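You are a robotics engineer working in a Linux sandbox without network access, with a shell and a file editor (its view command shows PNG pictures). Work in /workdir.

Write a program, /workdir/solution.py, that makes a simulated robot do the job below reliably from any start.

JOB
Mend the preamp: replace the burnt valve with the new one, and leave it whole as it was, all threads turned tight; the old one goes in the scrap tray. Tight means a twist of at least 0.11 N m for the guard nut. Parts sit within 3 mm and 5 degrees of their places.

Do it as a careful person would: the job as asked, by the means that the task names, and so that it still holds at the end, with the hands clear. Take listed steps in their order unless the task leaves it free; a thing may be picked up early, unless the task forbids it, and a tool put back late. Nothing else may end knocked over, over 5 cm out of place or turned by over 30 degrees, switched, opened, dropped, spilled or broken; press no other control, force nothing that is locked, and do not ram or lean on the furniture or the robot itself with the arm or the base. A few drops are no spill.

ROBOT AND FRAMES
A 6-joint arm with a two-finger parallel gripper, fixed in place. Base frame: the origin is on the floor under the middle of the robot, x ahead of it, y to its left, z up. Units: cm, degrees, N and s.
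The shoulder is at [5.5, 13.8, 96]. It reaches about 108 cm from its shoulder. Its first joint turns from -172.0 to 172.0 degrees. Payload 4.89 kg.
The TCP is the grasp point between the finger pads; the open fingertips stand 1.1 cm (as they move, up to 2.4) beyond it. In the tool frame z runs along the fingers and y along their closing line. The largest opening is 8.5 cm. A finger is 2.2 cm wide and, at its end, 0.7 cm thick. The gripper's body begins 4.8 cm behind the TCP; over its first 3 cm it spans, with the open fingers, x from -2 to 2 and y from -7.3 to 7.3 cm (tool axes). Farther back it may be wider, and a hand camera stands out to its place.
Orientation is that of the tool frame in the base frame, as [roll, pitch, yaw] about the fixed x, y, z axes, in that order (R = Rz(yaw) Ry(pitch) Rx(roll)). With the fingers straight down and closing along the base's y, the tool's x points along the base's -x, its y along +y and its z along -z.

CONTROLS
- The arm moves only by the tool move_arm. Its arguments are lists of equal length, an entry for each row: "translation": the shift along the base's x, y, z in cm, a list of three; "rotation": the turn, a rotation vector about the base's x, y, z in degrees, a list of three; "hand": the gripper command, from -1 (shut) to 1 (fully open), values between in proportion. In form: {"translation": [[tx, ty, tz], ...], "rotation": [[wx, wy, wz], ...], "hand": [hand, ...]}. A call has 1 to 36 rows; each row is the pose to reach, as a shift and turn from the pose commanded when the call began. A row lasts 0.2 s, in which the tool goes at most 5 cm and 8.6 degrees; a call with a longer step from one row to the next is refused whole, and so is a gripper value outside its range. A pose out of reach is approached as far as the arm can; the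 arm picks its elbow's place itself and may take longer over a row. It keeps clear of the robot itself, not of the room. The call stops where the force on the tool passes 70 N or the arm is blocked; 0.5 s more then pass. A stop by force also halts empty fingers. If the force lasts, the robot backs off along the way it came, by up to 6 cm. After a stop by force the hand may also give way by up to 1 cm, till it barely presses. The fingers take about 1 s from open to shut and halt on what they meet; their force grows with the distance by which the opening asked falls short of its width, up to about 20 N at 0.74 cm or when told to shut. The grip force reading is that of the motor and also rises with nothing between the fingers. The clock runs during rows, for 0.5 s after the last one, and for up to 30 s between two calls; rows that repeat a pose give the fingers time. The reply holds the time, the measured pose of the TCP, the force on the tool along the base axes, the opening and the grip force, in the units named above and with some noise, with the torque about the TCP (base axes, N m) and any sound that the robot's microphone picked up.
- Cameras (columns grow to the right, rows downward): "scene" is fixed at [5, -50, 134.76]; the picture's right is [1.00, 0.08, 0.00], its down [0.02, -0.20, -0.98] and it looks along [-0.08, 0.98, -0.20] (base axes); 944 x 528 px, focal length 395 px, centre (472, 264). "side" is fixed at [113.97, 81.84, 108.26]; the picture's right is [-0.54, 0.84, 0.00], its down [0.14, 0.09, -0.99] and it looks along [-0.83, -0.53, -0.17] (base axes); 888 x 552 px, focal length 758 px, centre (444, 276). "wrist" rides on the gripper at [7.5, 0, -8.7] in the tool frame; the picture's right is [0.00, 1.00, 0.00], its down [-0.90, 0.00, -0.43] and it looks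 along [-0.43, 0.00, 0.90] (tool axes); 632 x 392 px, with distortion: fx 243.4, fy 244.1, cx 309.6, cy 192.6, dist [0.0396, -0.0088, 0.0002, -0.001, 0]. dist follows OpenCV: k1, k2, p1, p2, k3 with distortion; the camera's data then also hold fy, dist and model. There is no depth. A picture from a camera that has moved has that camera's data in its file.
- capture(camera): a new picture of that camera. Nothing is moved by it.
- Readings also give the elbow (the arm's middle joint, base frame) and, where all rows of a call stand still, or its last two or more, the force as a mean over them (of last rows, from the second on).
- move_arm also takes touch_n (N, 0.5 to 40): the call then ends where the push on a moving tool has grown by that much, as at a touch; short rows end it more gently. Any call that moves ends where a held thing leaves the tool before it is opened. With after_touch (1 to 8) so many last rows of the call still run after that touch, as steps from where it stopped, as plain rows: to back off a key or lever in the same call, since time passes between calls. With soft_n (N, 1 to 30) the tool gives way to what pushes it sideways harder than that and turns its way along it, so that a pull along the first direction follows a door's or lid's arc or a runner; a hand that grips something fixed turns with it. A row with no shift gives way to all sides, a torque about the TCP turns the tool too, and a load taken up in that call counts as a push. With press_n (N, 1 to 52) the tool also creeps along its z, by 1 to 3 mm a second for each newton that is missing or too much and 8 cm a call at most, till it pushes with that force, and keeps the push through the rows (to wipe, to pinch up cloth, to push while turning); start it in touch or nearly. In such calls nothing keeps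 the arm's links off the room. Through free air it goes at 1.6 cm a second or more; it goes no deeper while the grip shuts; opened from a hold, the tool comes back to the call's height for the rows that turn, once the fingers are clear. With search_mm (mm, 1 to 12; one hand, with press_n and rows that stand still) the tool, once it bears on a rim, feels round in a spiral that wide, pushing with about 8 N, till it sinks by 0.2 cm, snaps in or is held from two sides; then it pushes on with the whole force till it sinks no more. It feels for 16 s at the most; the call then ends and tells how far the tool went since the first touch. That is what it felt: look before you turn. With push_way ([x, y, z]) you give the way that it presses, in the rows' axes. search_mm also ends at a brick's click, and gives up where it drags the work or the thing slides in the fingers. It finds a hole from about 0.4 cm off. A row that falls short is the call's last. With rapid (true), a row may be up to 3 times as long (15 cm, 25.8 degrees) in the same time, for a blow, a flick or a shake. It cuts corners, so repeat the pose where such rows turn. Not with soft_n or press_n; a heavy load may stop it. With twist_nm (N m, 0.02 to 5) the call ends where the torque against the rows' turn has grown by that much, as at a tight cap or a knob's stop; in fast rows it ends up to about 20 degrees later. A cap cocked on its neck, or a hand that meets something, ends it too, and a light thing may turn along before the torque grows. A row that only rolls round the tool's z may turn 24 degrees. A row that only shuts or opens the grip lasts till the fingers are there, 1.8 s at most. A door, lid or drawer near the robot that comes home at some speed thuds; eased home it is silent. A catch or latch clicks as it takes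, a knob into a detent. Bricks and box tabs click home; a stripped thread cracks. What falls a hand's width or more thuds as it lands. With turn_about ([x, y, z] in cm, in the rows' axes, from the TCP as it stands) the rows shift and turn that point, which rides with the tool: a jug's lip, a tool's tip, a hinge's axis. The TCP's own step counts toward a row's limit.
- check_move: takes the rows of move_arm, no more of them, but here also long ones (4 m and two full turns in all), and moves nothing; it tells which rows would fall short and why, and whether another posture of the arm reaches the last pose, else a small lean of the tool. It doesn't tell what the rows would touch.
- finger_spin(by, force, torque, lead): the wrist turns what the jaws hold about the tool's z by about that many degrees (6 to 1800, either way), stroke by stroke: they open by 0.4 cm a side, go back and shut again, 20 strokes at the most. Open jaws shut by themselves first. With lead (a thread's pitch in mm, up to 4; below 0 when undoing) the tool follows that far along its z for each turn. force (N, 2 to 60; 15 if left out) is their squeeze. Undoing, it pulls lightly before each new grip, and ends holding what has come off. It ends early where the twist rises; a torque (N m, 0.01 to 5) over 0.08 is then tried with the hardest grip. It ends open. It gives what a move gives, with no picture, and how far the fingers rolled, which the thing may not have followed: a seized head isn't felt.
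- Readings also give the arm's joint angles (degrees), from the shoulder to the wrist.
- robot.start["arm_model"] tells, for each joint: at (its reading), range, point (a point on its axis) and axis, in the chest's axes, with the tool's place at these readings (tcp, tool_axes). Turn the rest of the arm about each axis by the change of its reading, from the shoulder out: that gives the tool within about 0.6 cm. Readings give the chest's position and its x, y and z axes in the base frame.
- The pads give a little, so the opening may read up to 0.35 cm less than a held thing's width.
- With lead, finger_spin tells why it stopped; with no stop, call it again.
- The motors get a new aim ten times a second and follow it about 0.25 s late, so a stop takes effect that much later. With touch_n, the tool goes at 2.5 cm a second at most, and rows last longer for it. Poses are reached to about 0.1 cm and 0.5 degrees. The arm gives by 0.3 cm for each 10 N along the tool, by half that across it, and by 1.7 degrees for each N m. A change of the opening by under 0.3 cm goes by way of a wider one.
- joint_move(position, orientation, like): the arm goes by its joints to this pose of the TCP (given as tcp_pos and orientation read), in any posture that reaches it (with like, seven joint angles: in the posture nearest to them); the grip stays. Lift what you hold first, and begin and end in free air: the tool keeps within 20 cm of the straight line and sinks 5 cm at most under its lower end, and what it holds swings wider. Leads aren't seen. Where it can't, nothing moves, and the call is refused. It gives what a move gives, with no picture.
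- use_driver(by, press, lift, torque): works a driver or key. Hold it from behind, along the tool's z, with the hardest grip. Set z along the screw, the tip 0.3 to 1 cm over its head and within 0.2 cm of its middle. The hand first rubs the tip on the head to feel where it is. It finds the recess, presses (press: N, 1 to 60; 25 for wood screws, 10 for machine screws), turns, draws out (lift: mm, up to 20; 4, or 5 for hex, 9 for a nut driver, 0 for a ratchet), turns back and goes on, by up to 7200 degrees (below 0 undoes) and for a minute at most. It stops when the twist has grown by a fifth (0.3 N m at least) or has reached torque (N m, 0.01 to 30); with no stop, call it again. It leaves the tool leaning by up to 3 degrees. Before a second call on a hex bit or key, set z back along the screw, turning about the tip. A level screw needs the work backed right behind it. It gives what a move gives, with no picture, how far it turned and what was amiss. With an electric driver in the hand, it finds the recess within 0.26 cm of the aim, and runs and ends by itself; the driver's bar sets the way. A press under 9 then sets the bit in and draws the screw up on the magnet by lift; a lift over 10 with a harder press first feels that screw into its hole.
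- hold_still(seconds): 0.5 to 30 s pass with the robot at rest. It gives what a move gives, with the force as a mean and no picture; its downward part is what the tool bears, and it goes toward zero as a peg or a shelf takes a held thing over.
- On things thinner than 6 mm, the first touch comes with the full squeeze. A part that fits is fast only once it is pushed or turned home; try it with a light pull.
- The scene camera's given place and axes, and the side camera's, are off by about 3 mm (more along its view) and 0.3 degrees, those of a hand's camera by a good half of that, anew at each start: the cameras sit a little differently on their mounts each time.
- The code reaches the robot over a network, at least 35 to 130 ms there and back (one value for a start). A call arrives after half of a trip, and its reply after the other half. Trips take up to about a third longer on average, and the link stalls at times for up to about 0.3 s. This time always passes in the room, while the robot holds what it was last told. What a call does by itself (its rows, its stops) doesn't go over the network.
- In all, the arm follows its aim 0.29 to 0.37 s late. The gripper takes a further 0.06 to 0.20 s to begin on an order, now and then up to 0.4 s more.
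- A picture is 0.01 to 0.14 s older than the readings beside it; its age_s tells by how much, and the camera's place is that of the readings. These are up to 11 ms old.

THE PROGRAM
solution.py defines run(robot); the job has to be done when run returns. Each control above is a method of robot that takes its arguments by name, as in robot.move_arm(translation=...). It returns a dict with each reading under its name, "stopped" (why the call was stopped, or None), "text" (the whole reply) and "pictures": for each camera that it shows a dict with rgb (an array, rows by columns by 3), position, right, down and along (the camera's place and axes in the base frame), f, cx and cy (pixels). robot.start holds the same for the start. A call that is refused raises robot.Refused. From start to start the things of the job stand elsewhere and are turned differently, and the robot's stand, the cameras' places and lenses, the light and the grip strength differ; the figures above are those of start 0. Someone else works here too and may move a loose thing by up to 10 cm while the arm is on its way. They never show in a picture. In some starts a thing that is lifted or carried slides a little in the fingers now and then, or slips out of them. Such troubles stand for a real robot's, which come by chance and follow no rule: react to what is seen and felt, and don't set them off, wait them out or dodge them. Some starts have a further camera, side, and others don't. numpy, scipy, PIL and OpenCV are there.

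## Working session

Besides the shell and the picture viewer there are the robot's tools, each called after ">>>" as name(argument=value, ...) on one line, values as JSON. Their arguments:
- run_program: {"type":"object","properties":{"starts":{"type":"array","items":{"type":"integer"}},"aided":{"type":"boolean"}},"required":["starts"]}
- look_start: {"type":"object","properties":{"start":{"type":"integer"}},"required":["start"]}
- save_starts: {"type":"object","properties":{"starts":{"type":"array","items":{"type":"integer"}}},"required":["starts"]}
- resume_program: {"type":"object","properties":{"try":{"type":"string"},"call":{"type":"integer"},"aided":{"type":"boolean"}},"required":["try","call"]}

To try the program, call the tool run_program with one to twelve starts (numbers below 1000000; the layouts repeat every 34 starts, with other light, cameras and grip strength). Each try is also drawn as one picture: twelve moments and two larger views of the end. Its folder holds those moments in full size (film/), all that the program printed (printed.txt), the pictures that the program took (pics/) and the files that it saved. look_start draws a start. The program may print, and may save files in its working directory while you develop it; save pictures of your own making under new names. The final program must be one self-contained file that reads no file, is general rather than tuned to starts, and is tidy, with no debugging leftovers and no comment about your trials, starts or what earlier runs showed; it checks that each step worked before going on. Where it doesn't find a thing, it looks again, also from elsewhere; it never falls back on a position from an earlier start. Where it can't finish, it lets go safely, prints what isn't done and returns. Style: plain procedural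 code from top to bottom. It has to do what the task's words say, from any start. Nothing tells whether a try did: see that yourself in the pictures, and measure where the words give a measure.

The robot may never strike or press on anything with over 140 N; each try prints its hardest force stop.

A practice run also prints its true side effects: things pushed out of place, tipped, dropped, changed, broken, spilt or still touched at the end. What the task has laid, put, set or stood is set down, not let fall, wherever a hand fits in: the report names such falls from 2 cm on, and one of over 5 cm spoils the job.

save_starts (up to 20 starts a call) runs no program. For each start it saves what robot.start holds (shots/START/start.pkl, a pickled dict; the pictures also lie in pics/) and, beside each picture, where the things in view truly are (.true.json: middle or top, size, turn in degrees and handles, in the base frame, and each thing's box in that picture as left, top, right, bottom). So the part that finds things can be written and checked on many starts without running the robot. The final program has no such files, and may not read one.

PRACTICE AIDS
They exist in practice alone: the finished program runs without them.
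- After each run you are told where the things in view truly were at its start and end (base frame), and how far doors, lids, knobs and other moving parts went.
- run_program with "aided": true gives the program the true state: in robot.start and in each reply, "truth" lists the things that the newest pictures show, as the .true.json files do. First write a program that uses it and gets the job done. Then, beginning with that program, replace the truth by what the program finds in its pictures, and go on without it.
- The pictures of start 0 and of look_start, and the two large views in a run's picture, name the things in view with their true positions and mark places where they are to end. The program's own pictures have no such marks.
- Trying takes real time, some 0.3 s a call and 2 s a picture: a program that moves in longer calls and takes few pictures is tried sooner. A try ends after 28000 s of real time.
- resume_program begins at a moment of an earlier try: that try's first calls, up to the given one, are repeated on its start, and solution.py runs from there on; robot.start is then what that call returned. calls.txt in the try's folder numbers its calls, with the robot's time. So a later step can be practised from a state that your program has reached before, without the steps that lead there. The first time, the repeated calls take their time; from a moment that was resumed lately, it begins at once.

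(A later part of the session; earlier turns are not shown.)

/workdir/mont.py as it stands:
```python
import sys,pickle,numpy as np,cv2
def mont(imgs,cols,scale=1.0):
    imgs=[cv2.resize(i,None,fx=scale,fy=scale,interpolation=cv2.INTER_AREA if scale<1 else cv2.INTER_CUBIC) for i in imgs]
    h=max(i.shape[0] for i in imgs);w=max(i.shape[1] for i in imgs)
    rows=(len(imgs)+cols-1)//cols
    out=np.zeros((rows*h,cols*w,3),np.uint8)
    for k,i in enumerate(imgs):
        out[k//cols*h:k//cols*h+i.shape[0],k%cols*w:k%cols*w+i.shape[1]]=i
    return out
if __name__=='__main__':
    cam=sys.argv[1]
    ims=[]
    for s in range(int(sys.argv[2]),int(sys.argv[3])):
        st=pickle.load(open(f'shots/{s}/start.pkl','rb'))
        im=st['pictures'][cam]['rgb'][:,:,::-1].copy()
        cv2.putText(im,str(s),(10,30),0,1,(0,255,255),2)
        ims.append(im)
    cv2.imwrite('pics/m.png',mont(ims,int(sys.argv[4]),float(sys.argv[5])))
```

```bash
cd /workdir && cat src/30_see.py src/35_look.py 
```

```text
# ---------------------------------------------------------------- measuring in pictures

def camera(pic):
    """Corrected place and axes of the camera that took a picture."""
    R = np.array([pic["right"], pic["down"], pic["along"]]).T
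    return pic["position"] + R @ MOUNT[:3], R @ turn(MOUNT[3:])


def project(pic, points):
    place, R = camera(pic)
    q = (points - place) @ R
    x, y = (q[..., k] / np.maximum(q[..., 2], 0.1) for k in (0, 1))
    k1, k2, p1, p2, k3 = pic["dist"]
    s = np.minimum(x * x + y * y, 4)
    gain = 1 + s * (k1 + s * (k2 + s * k3))
    return np.stack([pic["f"] * (x * gain + 2 * p1 * x * y + p2 * (s + 2 * x * x)) + pic["cx"],
                     pic["fy"] * (y * gain + 2 * p2 * x * y + p1 * (s + 2 * y * y)) + pic["cy"]], -1)


def ray(pic, uv):
    """Direction of sight through a pixel, scaled to drop by one."""
    xy = (np.array(uv) - [pic["cx"], pic["cy"]]) / [pic["f"], pic["fy"]]
    s = xy @ xy
    direction = camera(pic)[1] @ np.r_[xy / (1 + s * (pic["dist"][0] + s * pic["dist"][1])), 1]
    return direction / max(-direction[2], 0.05)


def sample(image, uv):
    flat = uv.reshape(len(uv), -1, 2).astype(np.float32)
    values = cv2.remap(image, flat[..., 0], flat[..., 1], cv2.INTER_LINEAR if image.ndim == 2 else cv2.INTER_CUBIC)
    return values.reshape(uv.shape[:-1] + image.shape[2:])


def eye_of(pic, pose):
    """The camera's place in a thing's own frame."""
    return (camera(pic)[0] - pose[:3]) @ spin_z(pose[3])


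def in_sight(shape, eye, points, owner):
    """Which points are hidden by no piece of the shape, other than the one that they lie on."""
    seen = np.ones(len(points), bool)
    for index, (low, high) in enumerate(solids(shape)):
        ends = (np.array([low - [0.1, 0.1, -0.1], high + [0.1, 0.1, -0.1]])[:, None] - points) / (eye - points + 1e-9)
        enter, leave = ends.min(0).max(1), ends.max(0).min(1)
        seen &= (owner == index) | (leave < np.maximum(enter, 0))
    return seen


def outline(shape, eye, feet=False):
    """Points, directions and tints of the edges that stand out when a shape is seen from the eye."""
    rims, pieces = [], []
    angle = np.arange(36) * np.pi / 18
    circle = np.stack([np.cos(angle), np.sin(angle), 0 * angle], 1)
    for x0, x1, y0, y1, z0, z1, radius, _ in shape["boxes"]:
        xs, ys = np.arange(x0 + 0.4, x1 - 0.35, 0.25), np.arange(y0 + 0.4, y1 - 0.35, 0.25)
        rim = np.array([(x, y, z1, 0, n, 0) for x in xs for y, n in ((y0, -1), (y1, 1))]
                       + [(x, y, z1, n, 0, 0) for y in ys for x, n in ((x0, -1), (x1, 1))])
        rims.append((rim[:, :3], rim[:, 3:], z0, radius))
    for x, y, r, z0, z1, radius in shape["rounds"]:
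        rims.append(([x, y, z1] + r * circle, circle, z0, radius))
    for index, (points, normals, z0, radius) in enumerate(rims):
        facing = ((eye - points) * normals).sum(1)
        sight = (eye[2] - points[:, 2:]) * normals - facing[:, None] * UP
        rounded = points + radius * (sight / np.linalg.norm(sight, axis=1, keepdims=True) - normals - UP)
        pieces.append((index, rounded[facing < 0], normals[facing < 0]))
        if feet:
            pieces.append((index, (points * [1, 1, 0] + z0 * UP)[facing > 0], normals[facing > 0]))
    pieces += [(-1, [x, y, z] + r * circle[::3], circle[::3]) for x, y, r, z in shape["holes"]]
    owner = np.concatenate([np.full(len(points), index) for index, points, _ in pieces])
    points, normals = (np.vstack([piece[k] for piece in pieces]) for k in (1, 2))
    seen = in_sight(shape, eye, points, owner)
    tints = np.array([box[7] for box in shape["boxes"]] + [0] * (len(shape["rounds"]) + 1))
    return points[seen], np.cross(UP, normals[seen]), tints[owner[seen]]


def edges(pic, points, directions, tints, reach):
    """For each model point: the nearest clear edge in the picture, its normal and a weight. Shadows count for little."""
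    uv = project(pic, points)
    along = project(pic, points + 0.01 * directions) - uv
    along /= np.linalg.norm(along, axis=1, keepdims=True) + 1e-9
    normal = along[:, ::-1] * [1, -1]
    offset = np.arange(-reach - 1, reach + 1.01, 0.25)
    grid = uv[:, None, None] + offset[:, None, None] * normal[:, None, None] + np.array([[-1.2], [0], [1.2]]) * along[:, None, None]
    light = sample(pic["light"], grid).mean(2)
    change = light[:, 4:] - light[:, :-4]
    change = np.linalg.norm(change - 0.75 * (change @ pic["hue"])[..., None] * pic["hue"], axis=2)
    change *= 250 / (np.linalg.norm(light, axis=2).mean(1, keepdims=True) + 0.005) ** 0.55
    before, peak, after, offset = change[:, :-2], change[:, 1:-1], change[:, 2:], offset[3:-3]
    redness = sample(pic["tones"], grid).mean(2)[..., 0]
    valid = (peak >= before) & (peak > after) & (tints[:, None] * (redness[:, 6:] - redness[:, :-6]) >= 0)
    merit = np.where(valid, np.sqrt(peak), 0) * np.exp(-0.5 * (offset / reach) ** 2)
    best = np.arange(len(uv)), merit.argmax(1)
    a, b, c = before[best], peak[best], after[best]
    shift = offset[best[1]] + 0.125 * np.clip((a - c) / np.minimum(a - 2 * b + c, -1e-6), -2, 2)
    return uv + shift[:, None] * normal, normal, np.clip((b - 2) / 4, 0, 1) * (merit[best] > 0)


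def fit(pics, shape, pose, free=(0, 1, 3), reaches=(5, 3, 2, 1.5), mount=False, feet=False):
    """Fit a shape's pose, and the camera's mounting if asked, to the pictures.

    Also gives a merit: the geometric mean of the shares of lengthwise and of crosswise edges that are met.
    """
    pose, free = np.array(pose, float), list(free)
    for reach in reaches:
        found, lengthwise = [], []
        for pic in pics:
            points, directions, tints = outline(shape, eye_of(pic, pose), feet)
            clear = sample(pic["clear"], project(pic, placed(points, pose))[None])[0] > 0
            if clear.any():
                lengthwise += list(np.abs(directions[clear, 0]) > 0.7)
                points, directions = points[clear], directions[clear] @ spin_z(pose[3]).T
                found.append((pic, points, *edges(pic, placed(points, pose), directions, tints[clear], reach)))
        if len(lengthwise) < 12:
            return pose, 0.0
        weight = np.concatenate([item[4] for item in found])

        def misses(values):
            pose[free] = values[:len(free)]
            if mount:
                MOUNT[:] = values[len(free):]
            return np.concatenate([((project(pic, placed(points, pose)) - uv) * normal).sum(1) for pic, points, uv, normal, _ in found])

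        start = np.r_[pose[free], MOUNT if mount else []]
        rest = np.r_[pose[free], np.zeros(6 * mount)]
        solution = least_squares(lambda change: np.r_[weight * misses(start + change), 0.5 * (start + change - rest)],
                                 0 * start, loss="cauchy", f_scale=reach / 4, max_nfev=8)
        left = misses(start + solution.x)
    S["dbg"] = found, left
    met, lengthwise = weight * (np.abs(left) < 0.7), np.array(lengthwise)
    return pose, np.sqrt(np.prod([np.r_[met[way], met.mean()].mean() for way in (lengthwise, ~lengthwise)]))


# ---------------------------------------------------------------- taking pictures

def corners(low, high):
    return np.array(list(product(*zip(low, high))), float)


def develop(pic, clear):
    """Add to a picture its linear light, its tones against the bench's wood, and the mask of what is in clear view."""
    rgb = pic["rgb"].astype(np.float32) + 4
    red, green, blue = np.log(cv2.GaussianBlur(rgb, (0, 0), 0.8)).transpose(2, 0, 1)
    tones = np.dstack([red - green, green - blue, green])
    wood = (clear > 0) & (np.abs(tones[..., 0] - 0.26) < 0.18) & (np.abs(tones[..., 1] - 0.58) < 0.3)
    if wood.sum() > 2000:
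        S["wood"] = np.median(tones[wood & (green >= np.median(green[wood]))], 0)
    hue = unit(np.exp(2.2 * np.array([S["wood"][0], 0, -S["wood"][1]])))
    return dict(pic, clear=clear, tones=tones - S["wood"], hue=hue, light=cv2.GaussianBlur((rgb / 255) ** 2.2, (0, 0), 0.6))


def look(wanted=None):
    """A picture from the wrist, with a mask over the hand, its load and the things that may hide the wanted one."""
    pic = S["robot"].capture(camera="wrist")["pictures"]["wrist"]
    (at, axes), opening = measured(), S["reading"]["opening"]
    hulls = [at + corners(*box) @ axes.T for box in hand_solids(opening, opening)[:5]]
    if S["load"] not in (None, wanted):
        hulls += [at + (S["foot"] + corners(*box) @ S["upright"].T) @ axes.T for box in solids(shape_of(S["load"]))]
    if wanted is None or wanted not in ("preamp", S["load"]):
        hulls += [placed(corners(*box), WHERE[name]) for name in set(WHERE) - {wanted} for box in solids(shape_of(name))]
    clear = np.ones(pic["rgb"].shape[:2], np.uint8)
    for hull in hulls:
        cv2.fillConvexPoly(clear, cv2.convexHull(np.clip(project(pic, hull), -5000, 5000).astype(np.int32)), 0)
    return develop(pic, cv2.erode(clear, np.ones((7, 7)), borderValue=0))


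def viewpoint(target, yaws, ahead, height):
    """The tool pose that puts the target that far to the camera's side, at the first of the yaws that reach allows."""
    choices = []
    for rank, yaw in enumerate(yaws):
        R = pointing(yaw)
        wish = np.r_[target[:2], max(safe_height(), S["bench"] + height)] - ahead * R[:, 0]
        p = within_reach(wish + 0.3 * outward(wish), R) - 0.3 * outward(wish)
        off = (wish - p) @ R
        choices.append((0.4 * rank + abs(off[0]) + 0.3 * abs(off[1]) + 100 * (not reachable(p, R, 0)), rank, p, R))
    return min(choices)[2:]


def look_at(name, target, yaws, ahead=7.5, height=0.0):
    travel(*viewpoint(target, yaws, ahead, height), rest=2)
    return look(name)


def heading():
    """The tool's present yaw, followed by ever more different ones."""
    return tilt_and_yaw(S["p"], S["R"])[1] + np.array([0, 30, -30, 60, -60, 90, -90, 120, -120, 150, -150, 180])


def look_outs(name):
    """Pictures of the bench from high up, from one place after another."""
    if not S["load"] and S["width"] < 8.5:
        fingers(8.5)
    for bearing, distance in ((35, 76), (15, 70), (55, 70), (35, 60), (45, 80), (-10, 66)):
        place = S["base"] + spin_z(bearing) @ [distance, 0, 14]
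        move([*S["p"][:2], max(S["p"][2], place[2] - 8)], step=2.5)
        move(place, pointing(bearing), rest=2)
        yield look(name)
```

```bash
cd /workdir && cat src/40_find.py
```

```text
# ---------------------------------------------------------------- finding things

def coloured(pic, colour):
    low, high = np.array(COLOURS[colour]).T
    return (((pic["tones"] > low) & (pic["tones"] < high)).all(2) & (pic["clear"] > 0)).astype(np.float32)


def level_grid(centre, half, cell):
    """Points of a level square round the centre; rows follow y and columns x."""
    x, y = np.meshgrid(*[np.arange(-half, half + cell / 2, cell)] * 2)
    return np.dstack([x, y, 0 * x]) + centre


def share(pic, colour, points, pose):
    """Of these points of a thing that are in clear view, the part that shows this colour; a half if none is in view."""
    uv = project(pic, placed(np.array(points, float), pose))[None]
    return (sample(coloured(pic, colour), uv).sum() + 1) / (sample(pic["clear"], uv).sum() + 2) if len(points) else 0.5


def patches(pic, name, count=3):
    """Poses at which a patch of the thing's colour and size shows in a picture, with their scores."""
    colour, length, width, height, middle = LOOKS[kind(name)]
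    cell = min(0.3, width / 8)
    place, R = camera(pic)
    drop = place[2] - S["bench"] - height
    grid = level_grid(place + drop * (R[:, 2] * [0.6, 0.6, 0] - UP), min(1.2 * drop, 50), cell)
    mask = sample(coloured(pic, colour), project(pic, grid))
    stamp = level_grid(np.zeros(3), cell * np.ceil((np.hypot(length, width) / 2 + 1) / cell), cell)
    yaws, scores = np.arange(0, 180, 6) if length > width else [0], []
    for yaw in yaws:
        x, y, _ = np.abs(stamp @ spin_z(yaw)).transpose(2, 0, 1)
        beyond = np.maximum(x - length / 2, y - width / 2) if length > width else np.hypot(x, y) - width / 2
        inside, band = beyond < 0, (beyond > 0) & (beyond < 1)
        kernel = np.float32(inside / inside.sum() - band / band.sum())
        scores.append(cv2.filter2D(mask, -1, kernel, borderType=cv2.BORDER_CONSTANT))
    score, best, poses = np.max(scores, 0), np.argmax(scores, 0), []
    for _ in range(count):
        at = np.unravel_index(score.argmax(), score.shape)
        if score[at] < 0.15:
            break
        for yaw in yaws[best[at]] + np.array([0, 180] if middle.any() else [0]):
            poses.append((score[at], np.r_[grid[at] - height * UP - spin_z(yaw) @ middle, yaw]))
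        score[np.linalg.norm(grid - grid[at], axis=2) < width] = 0
    return poses


def closed_preamps(pic):
    """Poses of the closed preamp, with their merit, from each two brass spots that could be its nuts."""
    mask = cv2.morphologyEx(coloured(pic, "brass").astype(np.uint8), cv2.MORPH_CLOSE, np.ones((3, 3)))
    _, _, stats, centres = cv2.connectedComponentsWithStats(mask)
    spots = [ray(pic, centres[k]) for k in np.argsort(-stats[:, 4])[1:15] if stats[k, 4] >= 8]
    lid = [(x, y, GUARD_TOP) for x in (-1.5, 0, 1.5) for y in (-1.5, 0, 1.5)]
    deck = [(x, y, CHASSIS_TOP) for x in range(-11, 5) for y in (-3.3, 3.3)]
    found = []
    for a, b in permutations(spots, 2):
        drop = 2 * STUD_X / np.linalg.norm(b - a)
        foot = camera(pic)[0] + drop * (a + b) / 2 - (NUT_TOP - 0.2) * UP
        pose = np.r_[foot, np.degrees(np.arctan2(b[1] - a[1], b[0] - a[0]))]
        if 10 < drop < 70 and share(pic, "dark", lid, pose) > 0.6:
            pose, merit = fit([pic], shape_of("preamp"), pose, free=(0, 1, 2, 3), reaches=(3, 2, 1.5))
            found.append((merit + share(pic, "red", deck, pose), pose))
    return found


def right_way_round(pic, name, pose):
    """A penalty for taking one end of the holder or the preamp for the other."""
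    if name == "holder":
        angle = np.arange(24) * np.pi / 12
        ring = np.stack([HOLE_SPACING + 1.05 * np.cos(angle), 1.05 * np.sin(angle), 1.2 + 0 * angle], 1)
        return -sample(pic["tones"], project(pic, placed(ring, pose))[None])[0].std(0).sum()
    if name == "preamp":
        return -share(pic, "red", [(x, y, 8) for x in (-10, -9, -8) for y in (-1, 0, 1)], pose)
    return 0.0


def measure(pics, name, pose, reaches=(5, 3, 2, 1.5)):
    return fit(pics, shape_of(name), pose, free=(0, 1) if kind(name) in ("nut", "shield") else (0, 1, 3), reaches=reaches)


def best(fits):
    return max(fits, key=lambda item: item[1])


def refine(pics, name, pose):
    """The best of the fits that start from a pose, from a rough fit, and from small changes of that."""
    rough, _ = measure(pics, name, pose, reaches=(8, 5, 3))
    nudges = [(0, 0, 0), (0, 0.2, 0), (0, -0.2, 0), (0, 0, 1.2), (0, 0, -1.2)] + [(x, 0, 0) for x in (-0.9, -0.55, -0.2, 0.2, 0.55, 0.9)]
    starts = [np.r_[placed(np.array([x, y, 0]), rough), rough[3] + yaw] for x, y, yaw in nudges]
    return best(measure(pics, name, start, reaches=(3, 2, 1.5)) for start in (pose, *starts))


def sightings(pic, name):
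    """Poses at which a picture seems to show a thing, the likeliest first."""
    found = []
    for score, pose in patches(pic, name):
        pose, merit = measure([pic], name, pose, reaches=(6, 4, 2, 1.5))
        if merit > 0.3:
            found.append((score + merit + right_way_round(pic, name, pose), pose))
    return [pose for _, pose in sorted(found, key=lambda item: -item[0])]


def is_there(pics, name, pose, merit):
    """Whether a fitted pose agrees with the pictures in its edges and its colour."""
    colour, length, width, height, middle = LOOKS[kind(name)]
    face = middle + level_grid(UP, 0.44, 0.04).reshape(-1, 3) * [length, width, height]
    shares = [share(pic, colour, face[in_sight(shape_of(name), eye_of(pic, pose), face, 0)], pose) for pic in pics]
    return merit > 0.42 and np.mean(shares) > (0.65 if name == "preamp" else 0.35)


def inspect(name, pose, yaws):
    """Measure a thing from close above the pose; None if it is not there."""
    for _ in range(2):
        if name == "preamp":
            pics = [look_at(name, pose, pose[3] + np.array([90, -90, 60, -60, 120, -120]), 6.5, 18),
                    look_at(name, pose, pose[3] + np.array([0, 180]), 5.5, 18)]
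        else:
            pics = [look_at(name, placed(LOOKS[kind(name)][4], pose), yaws)]
        found, merit = refine(pics, name, pose)
        if name == "holder":
            other = np.r_[placed(np.array([HOLE_SPACING, 0, 0]), found), found[3] + 180]
            if right_way_round(pics[0], name, other) > right_way_round(pics[0], name, found):
                found, merit = refine(pics, name, other)
        if not is_there(pics, name, found, merit):
            return None
        if np.linalg.norm(found[:2] - pose[:2]) < 1.5:
            break
        pose = found
    return found


def overviews(name):
    """Pictures in which to seek a thing: round its last place first, if it has one."""
    if name in WHERE:
        for turned in (0, 90, 180):
            yield look_at(name, WHERE[name], heading() + turned, ahead=5, height=28)
    yield from look_outs(name)


def locate(name, yaws=None):
    """Bring a thing's pose up to date; if it is not at its last place, seek it.

    The preamp's pose is first measured from many sides, so it is kept while later pictures agree with it.
    """
    yaws = heading() if yaws is None else yaws
    last = WHERE.get(name)
    found = None if last is None else inspect(name, last, yaws)
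    views, tried = overviews(name), []
    while found is None:
        pic = next(views, None)
        if pic is None:
            raise GiveUp(f"the {name} was not found")
        seen = [pose for pose in sightings(pic, name) if name != "preamp" or abs(wrap(pose[3] - last[3])) < 90]
        for pose in seen[:2]:
            if found is None and sum(np.linalg.norm(pose[:2] - old[:2]) < 2 for old in tried) < 2:
                tried.append(pose)
                found = inspect(name, pose, yaws)
    if name == "guard":
        found[3] = last[3] + wrap(found[3] - last[3], 180)
    if name == "preamp":
        play = 0.2 if "guard" in FITTED else 0.1
        if np.linalg.norm(found[:2] - last[:2]) < play and abs(wrap(found[3] - last[3])) < 1:
            found = last
    WHERE[name] = found
    return found


def still_there(name):
    """Whether a thing has stayed at its place, seen from where the hand is."""
    pose, merit = measure([look(name)], name, WHERE[name], reaches=(3, 2, 1.5))
    return merit > 0.35 and np.linalg.norm(pose[:2] - WHERE[name][:2]) < 0.4


def find_preamp():
    """Find the closed preamp, learn the bench's height from it, and true up the camera's mounting on it."""
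    for pic in look_outs("preamp"):
        merit, pose = max(closed_preamps(pic), key=lambda item: item[0], default=(0, None))
        if merit < 0.95:
            continue
        S["bench"] = pose[2] + 1
        pics = [look_at("preamp", pose, pose[3] + np.array([90, -90]), ahead=6, height=27)]
        merit, pose = max(closed_preamps(pics[0]), key=lambda item: item[0], default=(0, None))
        if merit < 0.95:
            continue
        S["bench"] = pose[2] + 0.5
        for yaw, ahead, height in ((180, 4, 25), (180, 3, 0), (135, 4, 18), (90, 7.5, 0), (45, 4, 18), (0, 4, 25), (0, 3, 0)):
            pics.append(look_at("preamp", pose, pose[3] + yaw + np.array([0, 180]), ahead, height))
        shape = shape_of("preamp")
        pose, _ = fit(pics, shape, pose, reaches=(8, 6, 4, 3), mount=True)
        if min(fit([pic], shape, pose, reaches=(1.5,))[1] for pic in pics) < 0.4:
            MOUNT[:] = 0
            continue
        fingers(0)
        travel(pose[:3], S["R"])
        if move(pose[:3] + (GUARD_TOP + 1.2) * UP, step=0.15, touch_n=2):
            pose[2] = S["bench"] = measured()[0][2] - 2.4 - GUARD_TOP
            WHERE["preamp"], _ = fit(pics, shape, pose, reaches=(6, 4, 3, 2, 1.5, 1.5), mount=True)
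        rise()
        fingers(8.5)
        if "preamp" in WHERE:
            return
    raise GiveUp("the preamp was not found")


def bare_bench(pic, grid):
    """For each point of a grid on the bench, how far it is from anything that a picture does not show as plain wood."""
    shade = cv2.GaussianBlur(np.log(pic["rgb"][..., 1].astype(np.float32) + 4), (0, 0), 0.7)
    dy, dx = np.gradient(shade)
    xx, xy, yy = (cv2.GaussianBlur(product_, (0, 0), 3) for product_ in (dx * dx, dx * dy, dy * dy))
    speckle = np.sqrt(np.maximum((xx + yy) / 2 - np.hypot((xx - yy) / 2, xy), 0))
    plain = cv2.medianBlur((coloured(pic, "wood") * (speckle < 0.008)).astype(np.uint8), 5)
    bare = cv2.copyMakeBorder(sample(plain, project(pic, grid)), 1, 1, 1, 1, cv2.BORDER_CONSTANT, value=0)
    return cv2.distanceTransform(bare, cv2.DIST_L2, 5)[1:-1, 1:-1] * (grid[0, 1, 0] - grid[0, 0, 0])
```

```bash
cd /workdir && cat src/50_hold.py src/60_job.py
```

```text
# ---------------------------------------------------------------- handling parts

def grip_pose(name, foot, yaw, lean):
    """The tool pose that has the middle of the pads on a part's axis."""
    R = pointing(yaw, lean)
    return foot[:3] + (PARTS[kind(name)]["grip"] - 1.4) * UP - 1.4 * R[:, 2], R


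def clearance(points, foot):
    """Least distance from points to the known things, save those that the part at this foot stands on or is."""
    least = np.inf
    for name, pose in WHERE.items():
        local, own = ((q - pose[:3]) @ spin_z(pose[3]) for q in (points, foot[:3]))
        for low, high in solids(shape_of(name)):
            if (own[:2] < low[:2]).any() or (own[:2] > high[:2]).any():
                least = min(least, np.linalg.norm(local - np.clip(local, low, high), axis=1).min())
    return least


def choose_grip(name, stations):
    """A lean that suits all stations (foot, yaws in order of liking), within reach and clear, and the first one's yaw."""
    part = PARTS[kind(name)]
    leans = [S["lean"]] if S["load"] else [part["lean"] * k / 6 for k in sorted(range(-6, 7), key=abs)]
    hand = np.vstack([list(product(*[np.linspace(a, b, int(abs(b - a)) + 2) for a, b in zip(*box)]))
                      for box in hand_solids(part["width"], part["width"] + 2)])

    def cost(foot, yaw, lean):
        p, R = grip_pose(name, foot, yaw, lean)
        if not reachable(p + 1.2 * UP, R, 0.15):
            return np.inf
        top = np.r_[p[:2], S["bench"] + NUT_TOP + 1.2 + part["grip"]]
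        room = min(clearance(within_reach(q, R) + hand @ R.T, foot) for q in (p, (p + top) / 2))
        return np.inf if room < 0.2 else 0.6 * np.linalg.norm(within_reach(top, R) - top) + 3 * max(0, 1.5 - room)

    least, choice = np.inf, None
    for lean in leans:
        total = 1.4 * abs(lean) / part["lean"]
        if total < least:
            picks = [min((cost(foot, yaw, lean) + 0.01 * rank, yaw) for rank, yaw in enumerate(yaws)) for foot, yaws in stations]
            total += sum(pick[0] for pick in picks)
            if total < least:
                least, choice = total, (lean, picks[0][1])
    if choice is None:
        raise GiveUp(f"there is no way to get at the {name} or its place")
    return choice


def any_yaw(first):
    return first + np.array(sorted(range(-165, 181, 15), key=abs))


def straddle(name, foot, yaw, lean):
    """Bring the open fingers down on both sides of a part; whether the way was free."""
    p, R = grip_pose(name, foot, yaw, lean)
    travel(p, R)
    fingers(PARTS[kind(name)]["width"] + 2)
    if descend(p + 0.3 * UP):
        rise()
        return False
    settle(p, R)
    return True


def take_up(name, foot, lean):
    """Shut the fingers on a part, and if it is held, note where it sits in them."""
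    width = PARTS[kind(name)]["width"]
    if abs(fingers(0) - width) > 0.4:
        fingers(width + 2)
        rise()
        return False
    at, axes = measured()
    S.update(load=name, lean=lean, foot=(foot[:3] - at) @ axes * [1, 0, 1], upright=pointing(0, lean).T)
    WHERE.pop(name, None)
    FITTED.discard(name)
    return True


def load_foot():
    at, axes = measured()
    return at + axes @ S["foot"]


def release():
    width, S["load"] = PARTS[kind(S["load"])]["width"], None
    fingers(width + 1.6)
    rise()


def set_down(foot, yaw, highest=1.1):
    """Stand the load at a place and let go, provided that it meets its ground at about the right height."""
    R = pointing(yaw, S["lean"])
    p = foot[:3] - R @ S["foot"]
    travel(p, R)
    touched = descend(p + 1.2 * UP) or move(p - 1.2 * UP, step=0.15, touch_n=2)
    if not touched or load_foot()[2] - foot[2] > highest:
        rise()
        return False
    release()
    return True


def best_place(pic, name, refused):
    """The place for a part that a picture shows as bare, roomy and near the preamp, yet out of the hand's way."""
    radius = max(np.linalg.norm(high[:2]) for _, high in solids(shape_of(name)))
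    grid = level_grid(WHERE["preamp"][:3], 50, 0.5)
    room = bare_bench(pic, grid) - radius
    reach = np.linalg.norm((grid - S["base"])[..., :2], axis=2)
    cost = np.linalg.norm(grid - WHERE["preamp"][:3], axis=2) + 8 * np.maximum(0, 4 - room) + np.maximum(0, reach - 80)
    for thing in ("preamp", "holder", "tray"):
        cost += 4 * np.maximum(0, 14 - np.linalg.norm(grid - WHERE[thing][:3], axis=2))
    good = (room > 0.5) & (reach > 45) & (reach < 87)
    for place in refused:
        if place is not None:
            good &= np.linalg.norm(grid - place, axis=2) > radius + 10
    return grid[good][cost[good].argmin()] if good.any() else None


def free_place(name, refused=()):
    """Look for a place for a part; a nut leaves the best one for the guard."""
    for pic in look_outs(None):
        kept = best_place(pic, "guard", []) if kind(name) == "nut" and "guard" in FITTED else None
        place = best_place(pic, name, [kept, *refused])
        if place is not None:
            return place
    raise GiveUp(f"there is no bare place for the {name}")


def resting_place(name, refused=()):
    """Where a part stands while it is off the preamp: the burnt valve in the tray, on its near side if that is far off."""
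    if name == "burnt valve":
        middle = locate("tray")[:3] + TRAY_FLOOR * UP
        return middle - np.clip((np.linalg.norm((middle - S["base"])[:2]) - 90) / 4, 0, 1.8) * outward(middle)
    if name == "new valve":
        return locate("holder")[:3] + HOLDER_FLOOR * UP
    return free_place(name, refused)


def put_aside(place=None):
    """Stand the load at its resting place."""
    name, refused = S["load"], []
    for highest in (1.1, 1.1, 1.6):
        if place is None:
            place = resting_place(name, refused)
        _, yaw = choose_grip(name, [(place, any_yaw(heading()[0]))])
        if set_down(place, yaw, highest):
            if kind(name) != "valve":
                WHERE[name] = np.r_[place, yaw]
                locate(name)
            return
        refused.append(place)
        place = None
    raise GiveUp(f"the {name} could not be set down")


def lead_shift():
    """How far the load stands from its seat, taken at the face that meets the preamp first."""
    lead = PARTS[kind(S["load"])]["lead"] * UP
    return load_foot() + measured()[1] @ S["upright"] @ lead - lead - seat(S["load"])[:3]


def tap(R, aim, height):
    """From this height, lower the load till it touches, aimed that far beside its seat; how far from the seat it stands."""
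    lead = PARTS[kind(S["load"])]["lead"] * UP
    settle(seat(S["load"])[:3] + aim + lead + height * UP, R, S["foot"] + S["upright"] @ lead)
    move(S["p"] - (height + 1) * UP, step=0.1, touch_n=2.5)
    return lead_shift()


def follow_slide(R):
    """Note how far the load has slid in the fingers: by sight, or by resting it on the stud beside its hole."""
    name, part = S["load"], PARTS[kind(S["load"])]
    if kind(name) in ("nut", "guard"):
        slide = part["missed"] - tap(R, 0.45 * R[:, 1], lead_shift()[2])[2]
        move(S["p"] + 0.3 * UP)
    else:
        move(rest=2)
        pic, pose = look(name), np.r_[load_foot(), 0]
        found, merit = best(fit([pic], shape_of(name), pose + [0, 0, z, 0], free=(1, 2), reaches=(3, 2, 1.5), feet=True)
                            for z in np.arange(-1.6, 1.3, 0.4))
        slide = found[2] - pose[2] if merit > 0.45 and abs(found[2] - pose[2]) > 0.2 else 0
    S["foot"] = S["foot"] + slide * S["upright"] @ UP


def feel_in(yaw):
    """Lower the load onto its seat, tapping round the likeliest places till it goes on; whether it went home."""
    name, part = S["load"], PARTS[kind(S["load"])]
    R = pointing(yaw, S["lean"])
    p = seat(name)[:3] - R @ S["foot"]
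    travel(p, R)
    if descend(p + part["free"] * UP, step=0.4, touch_n=3):
        move(S["p"] + 0.4 * UP)
    if lead_shift()[2] > part["free"] + 1.5:
        return False
    S["heard"] = ""
    follow_slide(R)
    shifts = level_grid(np.zeros(3), 0.4, 0.02)
    spread = np.linalg.norm(shifts, axis=2)
    belief = np.exp(-0.5 * (spread / 0.06) ** 2) + 0.06 * np.exp(-0.5 * (spread / 0.15) ** 2)
    for _ in range(18):
        aim = shifts.reshape(-1, 3)[(cv2.GaussianBlur(belief, (0, 0), 2.5) * (spread < part["seek"])).argmax()]
        shift = tap(R, aim, lead_shift()[2])
        snapped = "snap" in S["heard"] and kind(name) == "valve"
        if snapped or shift[2] < (part["missed"] + part["on"]) / 2:
            touched = move(S["p"] - 1.2 * UP, step=0.1, touch_n=part["push"])
            return touched and (snapped or abs(lead_shift()[2] - part["on"]) < 0.3)
        if shift[2] > part["missed"] + 0.3:
            break
        belief *= 1 - 0.8 * np.exp(-(np.linalg.norm((shifts - shift)[..., :2], axis=2) / 0.07) ** 4)
        move(S["p"] + (max(0, part["missed"] - shift[2]) + 0.25) * UP)
    return False


def spin(by, **limit):
    """Turn the nut between the fingers, following its thread."""
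    reading = note(S["robot"].finger_spin(by=by, force=20 if by < 0 else 15, lead=float(np.copysign(0.8, by)), **limit))
    S["width"] = PARTS["nut"]["width"] + 0.9
    return reading


# ---------------------------------------------------------------- the job

def yaws_on_preamp(name):
    """Nuts are held with the wrist in mid-range; for other parts the fingers close across the line of the studs."""
    if kind(name) == "nut":
        return [posture(seat(name)[:3], pointing(0))[1]]
    return WHERE["preamp"][3] + np.array([0, 180])


def survey():
    find_preamp()
    locate("holder")
    locate("tray")


def grip_on_seat(name, stations=()):
    """Take hold of a part on the preamp, in a way that also suits these further stations."""
    for _ in range(3):
        locate("preamp")
        lean, yaw = choose_grip(name, [(seat(name), yaws_on_preamp(name)), *stations])
        if straddle(name, seat(name), yaw, lean) and take_up(name, seat(name), lean):
            return
    raise Lost(name)


def leave_on():
    FITTED.add(S["load"])
    release()


def lift_off():
    """Draw the load straight up from its seat; if it is stuck, leave it there."""
    name = S["load"]
    if move(S["p"] + 1.2 * UP, step=0.3, touch_n=PARTS[kind(name)]["pull"]):
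        leave_on()
        raise GiveUp(f"the {name} is stuck")
    rise()


def unscrew(name):
    for _ in range(3):
        stopped = spin(-1800)["stopped"]
        if stopped:
            break
    if "come off" not in (stopped or ""):
        leave_on()
        raise GiveUp(f"the {name} did not come off")
    fingers(0)
    S.update(lean=0, upright=pointing(0).T, foot=PARTS["nut"]["grip"] * UP)


def take_off(name):
    if name not in FITTED:
        return
    place = resting_place(name)
    grip_on_seat(name, [(place, any_yaw(yaws_on_preamp(name)[0]))])
    if kind(name) == "nut":
        unscrew(name)
    lift_off()
    put_aside(None if kind(name) == "valve" else place)


def fetch(name):
    """Take a part from the bench, or the new valve from its holder."""
    thing = "holder" if name == "new valve" else name
    for _ in range(4):
        pose = locate(thing, None if thing == "holder" else WHERE[name][3] + np.array([0, 180]))
        foot = pose[:3] + (HOLDER_FLOOR * UP if thing == "holder" else 0)
        yaws = pose[3] + np.array([0, 180]) if name == "guard" else any_yaw(yaws_on_preamp(name)[0] if thing == "holder" else pose[3])
        lean, yaw = choose_grip(name, [(foot, yaws), (seat(name), yaws_on_preamp(name))])
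        travel(foot, pointing(yaw), rest=2)
        if still_there(thing) and straddle(name, foot, yaw, lean) and take_up(name, foot, lean):
            move(S["p"] + 1.2 * UP, step=0.3)
            return
    raise GiveUp(f"the {name} could not be gripped")


def seen_on_seat(name):
    """Whether a part shows on its seat, seen from above it."""
    move(rest=2)
    pose, merit = measure([look("preamp")], name, seat(name), reaches=(4, 2, 1.5))
    return merit > 0.3 and np.linalg.norm(pose[:2] - seat(name)[:2]) < 0.4


def press_valve():
    """Send the new valve home again after it has sprung loose."""
    grip_on_seat("new valve")
    move(S["p"] - 1.2 * UP, step=0.1, touch_n=PARTS["valve"]["push"])
    leave_on()


def tighten(name):
    """Run a nut down its stud and turn it tight; the last, lower torques are for a grip that slips at the first."""
    yaw, lean, rolled = heading()[0], S["lean"], 0
    S["load"] = None
    FITTED.add(name)
    move(S["p"] + 0.05 * UP)
    for by, torque in ((270, 0.15), (900, 0.15), (900, 0.15), (720, 0.15), (540, 0.135), (540, 0.125)):
        reading = spin(by, torque=torque)
        rolled += abs(reading["fingers rolled"])
        if reading["stopped"]:
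            break
        height = max(0.15, PARTS["nut"]["on"] - 0.08 * rolled / 360)
        settle(*grip_pose(name, seat(name)[:3] + height * UP, yaw, lean))
    fingers(3.7)
    rise()
    if "torque" not in (reading["stopped"] or "") or rolled < 1500:
        raise GiveUp(f"the {name} did not turn down tight")


def put_on(name):
    take_off(name)
    fetch(name)
    for last_try in (False, True):
        locate("preamp")
        _, yaw = choose_grip(name, [(seat(name), yaws_on_preamp(name))])
        home = feel_in(yaw)
        loosened = name == "shield" and "pop" in S["heard"]
        if home and not loosened:
            break
        lift_off()
        if loosened or last_try:
            put_aside()
            if loosened:
                press_valve()
            raise GiveUp(f"the {name} did not go on")
    if kind(name) == "nut":
        tighten(name)
    else:
        leave_on()
    if not seen_on_seat(name) and kind(name) != "valve":
        raise Lost(name)


def retrieve(name):
    """Find a part that has left the fingers: on its seat, or standing on the bench."""
    spot = measured()[0]
    FITTED.discard(name)
    fingers(PARTS[kind(name)]["width"] + 2)
    travel(seat(name), pointing(yaws_on_preamp(name)[0]))
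    if seen_on_seat(name):
        FITTED.add(name)
    elif kind(name) == "valve":
        raise GiveUp(f"the {name} has fallen")
    else:
        WHERE[name] = np.r_[spot[:2], S["bench"], heading()[0]]
        locate(name)


def persist(step, name):
    """Do a step, and after a mishap set things right and try it again."""
    for tries_left in (3, 2, 1, 0):
        try:
            return step(name)
        except Lost as part:
            retrieve(str(part))
            if not tries_left:
                raise GiveUp(f"the {part} keeps slipping")
        except GiveUp:
            if S["load"] or not tries_left:
                raise
            rise()


def let_go():
    """Lower whatever is held till it stands on something, let go of it, and take the hand clear."""
    try:
        if S["load"]:
            rise()
            set_down(free_place(S["load"]), heading()[0], highest=np.inf)
    except (GiveUp, Lost, S["robot"].Refused):
        pass
    try:
        if S["load"]:
            S["load"] = None
            descend(np.r_[S["p"][:2], S["bench"] + 2], step=0.4, touch_n=3)
        fingers(max(S["width"], S["reading"]["opening"] + 1))
        move([*S["p"][:2], max(S["p"][2], S["base"][2] + 8)], step=1.5)
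    except (GiveUp, S["robot"].Refused):
        pass


def run(robot):
    S.update(robot=robot, width=8.5, load=None, heard="", wood=np.array([0.26, 0.58, 5.0]))
    FITTED.update({"inner nut", "outer nut", "guard", "shield", "burnt valve"})
    note(robot.start)
    learn_arm(robot.start)
    steps = [(take_off, name) for name in ("outer nut", "inner nut", "guard", "shield", "burnt valve")]
    steps += [(put_on, name) for name in ("new valve", "shield", "guard", "inner nut", "outer nut")]
    try:
        survey()
        while steps:
            persist(*steps[0])
            steps.pop(0)
        print("Done: the new valve is in, the preamp is closed and tight, and the burnt valve is in the scrap tray.")
    except (GiveUp, Lost, robot.Refused) as reason:
        left = "; ".join(f"{'take off' if step is take_off else 'put on'} the {name}" for step, name in steps)
        print(f"Stopped: {reason}. Not done: {left}.")
    let_go()
```

```bash
cd /workdir && cat dev/log.py mk.sh v3.py lab.py sm.py; ls runs/029_start9 runs/029_start12 | head -80
```

```text
# ---- dev logging
import pickle, sys, time
np.set_printoptions(precision=2, suppress=True, linewidth=200)
_LOG = open('log.txt', 'w'); _T = {}; _K = {}
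def L(*a):
    print(f"{S['reading']['t']:7.1f}", *a, file=_LOG, flush=True)
def _f(v):
    if isinstance(v, dict): return 'pic'
    if isinstance(v, (list, tuple)): return '[' + ' '.join(_f(x) for x in v[:6]) + ']'
    if isinstance(v, np.ndarray): return 'R' if v.ndim > 1 else str(v[:6])
    return f'{v:.2f}' if isinstance(v, float) else str(v)
def _wrap(name, args=True):
    fn = globals()[name]
    def w(*a, **k):
        S['depth'] = S.get('depth', 0) + 1
        try: r = fn(*a, **k)
        finally: S['depth'] -= 1
        L('  ' * S['depth'] + name, *(map(_f, a[:1] if not args else a)), '->', _f(r)); return r
    globals()[name] = w
for _n in 'locate still_there straddle take_up set_down free_place feel_in seen_on_seat unscrew tighten retrieve press_valve find_preamp is_there'.split(): _wrap(_n)
for _n in 'inspect choose_grip'.split(): _wrap(_n, False)
_look = look
def look(wanted=None):
    pic = _look(wanted); got = _C.last
    S['npic'] = S.get('npic', 0) + 1; tag = f"{S['npic']:03d}_{str(wanted).split()[-1]}"; truth = got.get('truth')
    pickle.dump(dict(pic={k: v for k, v in pic.items() if k not in ('light', 'tones')}, truth=truth, mount=MOUNT.copy(), where=dict(WHERE), fitted=set(FITTED), bench=S.get('bench'), wood=S['wood'],
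                     r={k: v for k, v in S['reading'].items() if k not in ('pictures', 'truth')}), open(tag + '.pkl', 'wb'))
    ex = ''
    at, axes = measured()
    for t in truth or []:
        c = np.array(t.get('centre', t.get('top', [0, 0, 0]))); n = t['name']
        if S['load'] and kind(S['load']) == n.split()[-1] and np.linalg.norm(c - at) < 4.5:
            ex += f" inhand {(c - at) @ axes} foot {S['foot']} tilt {t.get('tilt')}"
        elif n in ('valve preamp', 'valve holder', 'scrap tray', 'scrap'):
            if n in _K and np.linalg.norm(c - _K[n]) > .25: ex += f' MOVED {n} {_K[n]} {c}'
            _K[n] = c
    L('      pic', tag, ex)
    return pic
_note = note
def note(r):
    _note(r); st = (r['stopped'] or '')[:90] if 'stopped' in r else ''
    if 'as much as was asked' in (r.get('stopped') or ''): st = 'TOUCH'
    if st or r.get('heard') or 'fingers rolled' in r:
        L('      *', st, r.get('heard', ''), r['tcp_pos'], r['orientation'], 'F', r['force'], 'w', r['opening'], r.get('fingers rolled', ''),
          ('foot ' + str(lead_shift())) if S.get('load') and np.linalg.norm(load_foot() - seat(S['load'])[:3]) < 7 else '')
    return r
_run = run
def run(robot):
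    t0 = time.time()
    try: _run(robot)
    except Exception as e:
        import traceback; L('!!! CRASH', traceback.format_exc()); print('CRASH', repr(e))
    finally:
        L('END', MOUNT, S.get('bench')); print('t', S['reading']['t'], 'real', round(time.time() - t0))
_share = share
def share(pic, colour, points, pose):
    v = _share(pic, colour, points, pose)
    if 'is_there' in (sys._getframe(1).f_code.co_name, sys._getframe(2).f_code.co_name): L('        share', colour, round(float(v), 2), len(points))
    return v
import os
class _Count:
    def __init__(s, rb): s.rb = rb; s.n = 0; s.Refused = rb.Refused; s.start = rb.start
    def __getattr__(s, k):
        fn = getattr(s.rb, k)
        def w(*a, **kw):
            s.n += 1; s.last = fn(*a, **kw); return s.last
        return w
_RES = globals().get('_RES')
def _step(name):
    fn = globals()[name]
    def w(*a):
        global _RES
        key = (a[0].__name__ + ':' + a[1]) if a else name
        if _RES:
            if key != _RES[1]: return
            d = pickle.load(open(f'/workdir/{_RES[0]}/state_{key}.pk', 'rb')); _RES = None
            S.update(d['S']); WHERE.clear(); WHERE.update(d['W']); FITTED.clear(); FITTED.update(d['F']); MOUNT[:] = d['M']; _C.n = d['n']
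        else:
            move()
        pickle.dump(dict(S={k: v for k, v in S.items() if k not in ('robot', 'reading', 'dbg', 'depth')}, W=WHERE, F=FITTED, M=MOUNT, n=_C.n), open(f'state_{key}.pk', 'wb'))
        L('=== STEP', key, 'call', _C.n, 'real', round(time.time() - _T0))
        return fn(*a)
    globals()[name] = w
for _n in 'survey persist'.split(): _step(_n)
for _c in (GiveUp, Lost):
    _c.__init__ = lambda s, m: (L('!!!', type(s).__name__, m), Exception.__init__(s, m))[1]
_fs = follow_slide
def follow_slide(R):
    f = S['foot']; _fs(R); L('    follow_slide', f, S['foot'])
_measure = measure
def measure(pics, name, pose, **k):
    r = _measure(pics, name, pose, **k)
    if sys._getframe(1).f_code.co_name in ('still_there', 'seen_on_seat'): L('        measure', name, r[0] - pose, round(float(r[1]), 2))
    return r
_refine = refine
def refine(pics, name, pose):
    r = _refine(pics, name, pose); L('        refine', name, r[0] - pose, round(float(r[1]), 2)); return r
_run2 = run
def run(robot):
    global _C, _T0
    _C = _Count(robot); _T0 = time.time()
    if 'arm_model' not in robot.start: robot.start.update({k: v for k, v in pickle.load(open('/workdir/shots/0/start.pkl', 'rb')).items() if k == 'arm_model'})
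    _run2(_C)
cd /workdir; (cat src/*.py; [ -n "$1" ] && echo "_RES=('runs/$1','$2')"; cat dev/log.py $3) > solution.py; python3 -m py_compile solution.py
import sys,pickle,cv2,numpy as np,os
from mont import mont
cols=int(sys.argv[1]);sc=float(sys.argv[2]);ims=[];G=float(os.environ.get('G',.7))
for f in sys.argv[3:]:
    p=pickle.load(open(f,'rb'))['pic']; im=(255*(p['rgb'][:,:,::-1]/255.)**G).astype(np.uint8)
    cv2.drawContours(im,cv2.findContours(p['clear'],cv2.RETR_LIST,cv2.CHAIN_APPROX_NONE)[0],-1,(0,255,0),1)
    im=cv2.resize(im,None,fx=sc,fy=sc,interpolation=cv2.INTER_AREA)
    cv2.putText(im,f.replace('runs/','').replace('.pkl','').replace('start',''),(5,16),0,.5,(0,255,255),1); ims.append(im)
cv2.imwrite('pics/v.png',mont(ims,cols))
import pickle,glob,numpy as np,cv2,time
np.set_printoptions(precision=3,suppress=True,linewidth=170)
for f in sorted(glob.glob('/workdir/src/*.py')): exec(compile(open(f).read(),f,'exec'),globals())
from mont import mont
S.update(base=np.array([5.98,0,95.99]),span=81.704,side=13.4,wrist=10.0,hand=24.2,load=None,heard='')
def load(f):
    d=pickle.load(open(f,'rb')); p=d['pic']; p['truth']=d['truth']; p['r']=d['r']; p['name']=f
    if 'mount' in d:
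        MOUNT[:]=d['mount']; WHERE.clear(); WHERE.update(d['where']); FITTED.clear(); FITTED.update(d['fitted']); S['bench']=d['bench']; S['wood']=d['wood']
    note(d['r'])
    return develop(p,p['clear'])
def T(p,name): return [t for t in p['truth'] if t['name']==name]
def out(ims,cols,g=.7): cv2.imwrite('/workdir/pics/v.png',mont([(255*(i[:,:,::-1]/255.)**g).astype(np.uint8) for i in ims],cols))
def draw(pose,size=300,txt=''):
    found,left=S['dbg']; ims=[]
    for p,pts,uv,n,w in found:
        q=project(p,placed(pts,pose)); c=(q.max(0)+q.min(0))/2; h=np.abs(q-c).max()*1.15+10; o=c-h; s=size/h/2
        im=cv2.warpAffine(p['rgb'],np.array([[s,0,-o[0]*s],[0,s,-o[1]*s]]),(size,size),flags=cv2.INTER_CUBIC)
        for a,b,ww in zip(q,uv,w):
            cv2.circle(im,tuple(((a-o)*s*16).astype(int)),16,(0,255,0) if ww>.3 and np.linalg.norm(a-b)<.5 else (255,0,0) if ww>.3 else (0,0,255),-1,cv2.LINE_AA,4)
        cv2.putText(im,txt,(3,14),0,.45,(255,255,0),1); ims.append(im)
    return ims
"""compact summary of runs"""
import sys,re,glob,numpy as np
for d in sys.argv[1:]:
    out=[]; cur=''
    for l in open(d+'/log.txt'):
        t=l.split()[0] if l.split() else ''
        if 'STEP' in l:
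            out.append(cur); k=l.split('STEP')[1].split(' call')[0].strip(); cur=f" | {k.replace('take_off:','-').replace('put_on:','+').replace(' nut','').replace(' valve','')}"
        elif '!!!' in l: cur+=f' [{t} '+l.split('!!!')[1].strip()[:60]+']'
        elif 'MOVED' in l: cur+=' '+l[l.index('MOVED'):].strip()
        elif 'follow_slide' in l:
            a,b=re.findall(r'\[(.*?)\]',l); cur+=f" s{float(b.split()[2])-float(a.split()[2]):+.2f}"
        elif 'TOUCH' in l and 'foot [' in l and '+' in cur[:5]:
            f=re.search(r'foot \[(.*?)\]',l).group(1).split(); cur+=f" {float(f[2]):.2f}".replace('0.','.')+('S' if 'snap' in l else '')+('P' if 'pop' in l else '')
        elif re.search(r'\*.*(thud|crack|pop)',l) and 'burnt' not in cur: cur+=f' <{t} '+re.search(r'thud|crack|pop',l).group(0)+'>'
        elif re.search(r'(straddle|take_up|set_down|still_there|seen_on_seat|feel_in) .*-> False',l): cur+=f' !{re.search("straddle|take_up|set_down|still_there|seen_on_seat|feel_in",l).group(0)}@{t}'
        elif re.search(r'inspect .*-> None',l): cur+=f' ?{l.split()[2]}@{t}'
        elif 'END' in l: cur+=f' END {t}'
    print(d[5:],''.join(out)+cur)
runs/029_start12:
001_preamp.pkl
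002_preamp.pkl
003_preamp.pkl
004_preamp.pkl
005_preamp.pkl
006_preamp.pkl
007_preamp.pkl
008_preamp.pkl
009_preamp.pkl
010_holder.pkl
011_holder.pkl
012_tray.pkl
013_tray.pkl
014_None.pkl
015_preamp.pkl
016_preamp.pkl
017_nut.pkl
018_None.pkl
019_preamp.pkl
020_preamp.pkl
021_nut.pkl
022_None.pkl
023_preamp.pkl
024_preamp.pkl
025_preamp.pkl
026_guard.pkl
027_guard.pkl
028_guard.pkl
029_guard.pkl
030_guard.pkl
031_guard.pkl
032_None.pkl
033_preamp.pkl
034_preamp.pkl
035_preamp.pkl
036_preamp.pkl
037_preamp.pkl
038_preamp.pkl
039_preamp.pkl
040_preamp.pkl
041_preamp.pkl
042_preamp.pkl
043_preamp.pkl
044_preamp.pkl
045_preamp.pkl
046_preamp.pkl
047_preamp.pkl
048_preamp.pkl
049_preamp.pkl
050_preamp.pkl
051_preamp.pkl
052_None.pkl
053_preamp.pkl
054_preamp.pkl
055_preamp.pkl
056_preamp.pkl
057_preamp.pkl
058_preamp.pkl
059_preamp.pkl
060_preamp.pkl
061_preamp.pkl
062_preamp.pkl
063_preamp.pkl
064_preamp.pkl
065_preamp.pkl
066_preamp.pkl
067_preamp.pkl
068_preamp.pkl
069_preamp.pkl
070_preamp.pkl
071_preamp.pkl
072_preamp.pkl
073_preamp.pkl
074_preamp.pkl
075_preamp.pkl
076_preamp.pkl
077_preamp.pkl
078_None.pkl
079_preamp.pkl
```

```bash
cd /workdir && awk '/STEP put_on:new/,0' runs/029_start9/log.txt | cut -c1-230 | head -120
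```

```text
  686.0 === STEP put_on:new valve call 172 real 902
  689.5       pic 034_holder 
  689.5         refine holder [ 0.01  0.    0.   -0.02] 0.97
  689.5         share pale 0.91 378
  689.5     is_there [pic] holder [75.06 44.56 75.98 26.32] 0.97 -> True
  689.5   inspect holder -> [75.06 44.56 75.98 26.32]
  689.5 locate holder None -> [75.06 44.56 75.98 26.32]
  689.5 choose_grip new valve -> [0.00 -74.72]
  692.1       pic 035_holder 
  692.1         measure holder [0.07 0.04 0.   0.24] 0.98
  692.1 still_there holder -> True
  702.1 straddle new valve [75.06 44.56 76.58] -74.72 0.00 -> True
  704.0 take_up new valve [75.06 44.56 76.58] 0.00 -> True
  711.4       pic 036_preamp  inhand [ 0.01 -0.05  2.36] foot [-0.01  0.    4.84] tilt 0
  715.0       pic 037_preamp  inhand [0.07 0.01 2.4 ] foot [-0.01  0.    4.84] tilt 0
  715.0         refine preamp [-0.02  0.01  0.   -0.04] 0.86
  715.0         share red 1.0 336
  715.0         share red 0.95 337
  715.0     is_there [pic pic] preamp [ 60.97  46.54  75.98 -74.76] 0.86 -> True
  715.0   inspect preamp -> [ 60.97  46.54  75.98 -74.76]
  715.0 locate preamp -> [ 60.99  46.54  75.98 -74.72]
  715.0 choose_grip new valve -> [0.00 -74.72]
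  723.6       pic 038_valve  inhand [0.01 0.04 2.37] foot [-0.01  0.    4.84] tilt 0
  723.6     follow_slide [-0.01  0.    4.84] [-0.01  0.    7.18]
  735.9 feel_in -74.72 -> False
  743.1       pic 039_preamp  inhand [0.02 0.03 2.36] foot [-0.01  0.    7.18] tilt 0
  746.7       pic 040_preamp  inhand [0.   0.04 2.31] foot [-0.01  0.    7.18] tilt 0
  746.7         refine preamp [-0.02 -0.    0.   -0.04] 0.8
  746.7         share red 1.0 339
  746.7         share red 0.97 342
  746.7     is_there [pic pic] preamp [ 60.98  46.53  75.98 -74.76] 0.80 -> True
  746.7   inspect preamp -> [ 60.98  46.53  75.98 -74.76]
  746.7 locate preamp -> [ 60.99  46.54  75.98 -74.72]
  746.7 choose_grip new valve -> [0.00 -74.72]
  755.2       pic 041_valve  inhand [0.06 0.06 2.4 ] foot [-0.01  0.    7.18] tilt 0
  755.2     follow_slide [-0.01  0.    7.18] [-0.01  0.    7.18]
  772.0 feel_in -74.72 -> False
  778.0       pic 042_holder  inhand [ 0.05 -0.03  2.35] foot [-0.01  0.    7.18] tilt 0
  778.0         refine holder [-0.04  0.03  0.   -0.28] 1.0
  778.0         refine holder [-0. -0.  0. -0.] 1.0
  778.0         share pale 0.94 385
  778.0     is_there [pic] holder [ 78.97  46.52  75.98 206.04] 1.00 -> True
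  780.6       pic 043_holder  inhand [ 0.03 -0.02  2.35] foot [-0.01  0.    7.18] tilt 0
  780.6         refine holder [-0.01 -0.    0.   -0.02] 1.0
  780.6         share pale 0.94 379
  780.6     is_there [pic] holder [ 78.97  46.52  75.98 206.02] 1.00 -> True
  780.6   inspect holder -> [ 78.97  46.52  75.98 206.02]
  780.6 locate holder -> [ 78.97  46.52  75.98 206.02]
  780.6 choose_grip new valve -> [0.00 -74.50]
  794.9 set_down [78.97 46.52 76.58] -74.50 1.10 -> False
  796.6       pic 044_holder  inhand [0.05 0.02 2.32] foot [-0.01  0.    7.18] tilt 0
  796.6         refine holder [ 0.    0.    0.   -0.02] 1.0
  796.6         refine holder [-0.    0.    0.   -0.03] 1.0
  796.6         share pale 0.93 378
  796.6     is_there [pic] holder [ 75.01  44.6   75.98 385.96] 1.00 -> True
  799.3       pic 045_holder  inhand [0.04 0.04 2.31] foot [-0.01  0.    7.18] tilt 0
  799.3         refine holder [ 0.   -0.01  0.    0.06] 1.0
  799.3         share pale 0.94 378
  799.3     is_there [pic] holder [ 75.02  44.59  75.98 386.03] 1.00 -> True
  799.3   inspect holder -> [ 75.02  44.59  75.98 386.03]
  799.3 locate holder -> [ 75.02  44.59  75.98 386.03]
  799.3 choose_grip new valve -> [0.00 -74.50]
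  813.5 set_down [75.02 44.59 76.58] -74.50 1.10 -> False
  815.2       pic 046_holder  inhand [0.05 0.02 2.32] foot [-0.01  0.    7.18] tilt 0
  815.2         refine holder [-0.    0.02  0.   -0.  ] 1.0
  815.2         refine holder [ 0.    0.    0.   -0.01] 1.0
  815.2         share pale 0.93 385
  815.2     is_there [pic] holder [ 78.97  46.54  75.98 566.01] 1.00 -> True
  818.0       pic 047_holder  inhand [0.03 0.01 2.32] foot [-0.01  0.    7.18] tilt 0
  818.0         refine holder [-0.01 -0.03  0.    0.01] 1.0
  818.0         refine holder [-0.  0.  0. -0.] 0.98
  818.0         share pale 0.93 386
  818.0     is_there [pic] holder [ 75.    44.58  75.98 746.02] 0.98 -> True
  818.0   inspect holder -> [ 75.    44.58  75.98 746.02]
  818.0 locate holder -> [ 75.    44.58  75.98 746.02]
  818.0 choose_grip new valve -> [0.00 -74.50]
  833.0 set_down [75.   44.58 76.58] -74.50 1.60 -> False
  833.0 !!! GiveUp the new valve could not be set down
  838.3       pic 048_None  inhand [ 0.02 -0.03  2.8 ] foot [-0.01  0.    7.18] tilt 0
  838.3 free_place new valve -> [68.49 28.54 75.98]
  852.5 set_down [68.49 28.54 75.98] 35.00 -> False
  861.8       * TOUCH  [68.61, 28.6, 81.36] [-179.7, -0.2, -145.1] F [-0.2, -0.3, -0.9] w 2.07  
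  867.3 END [ 0.01  0.05 -0.15 -0.14  0.24 -0.08] 75.97999999999999
```

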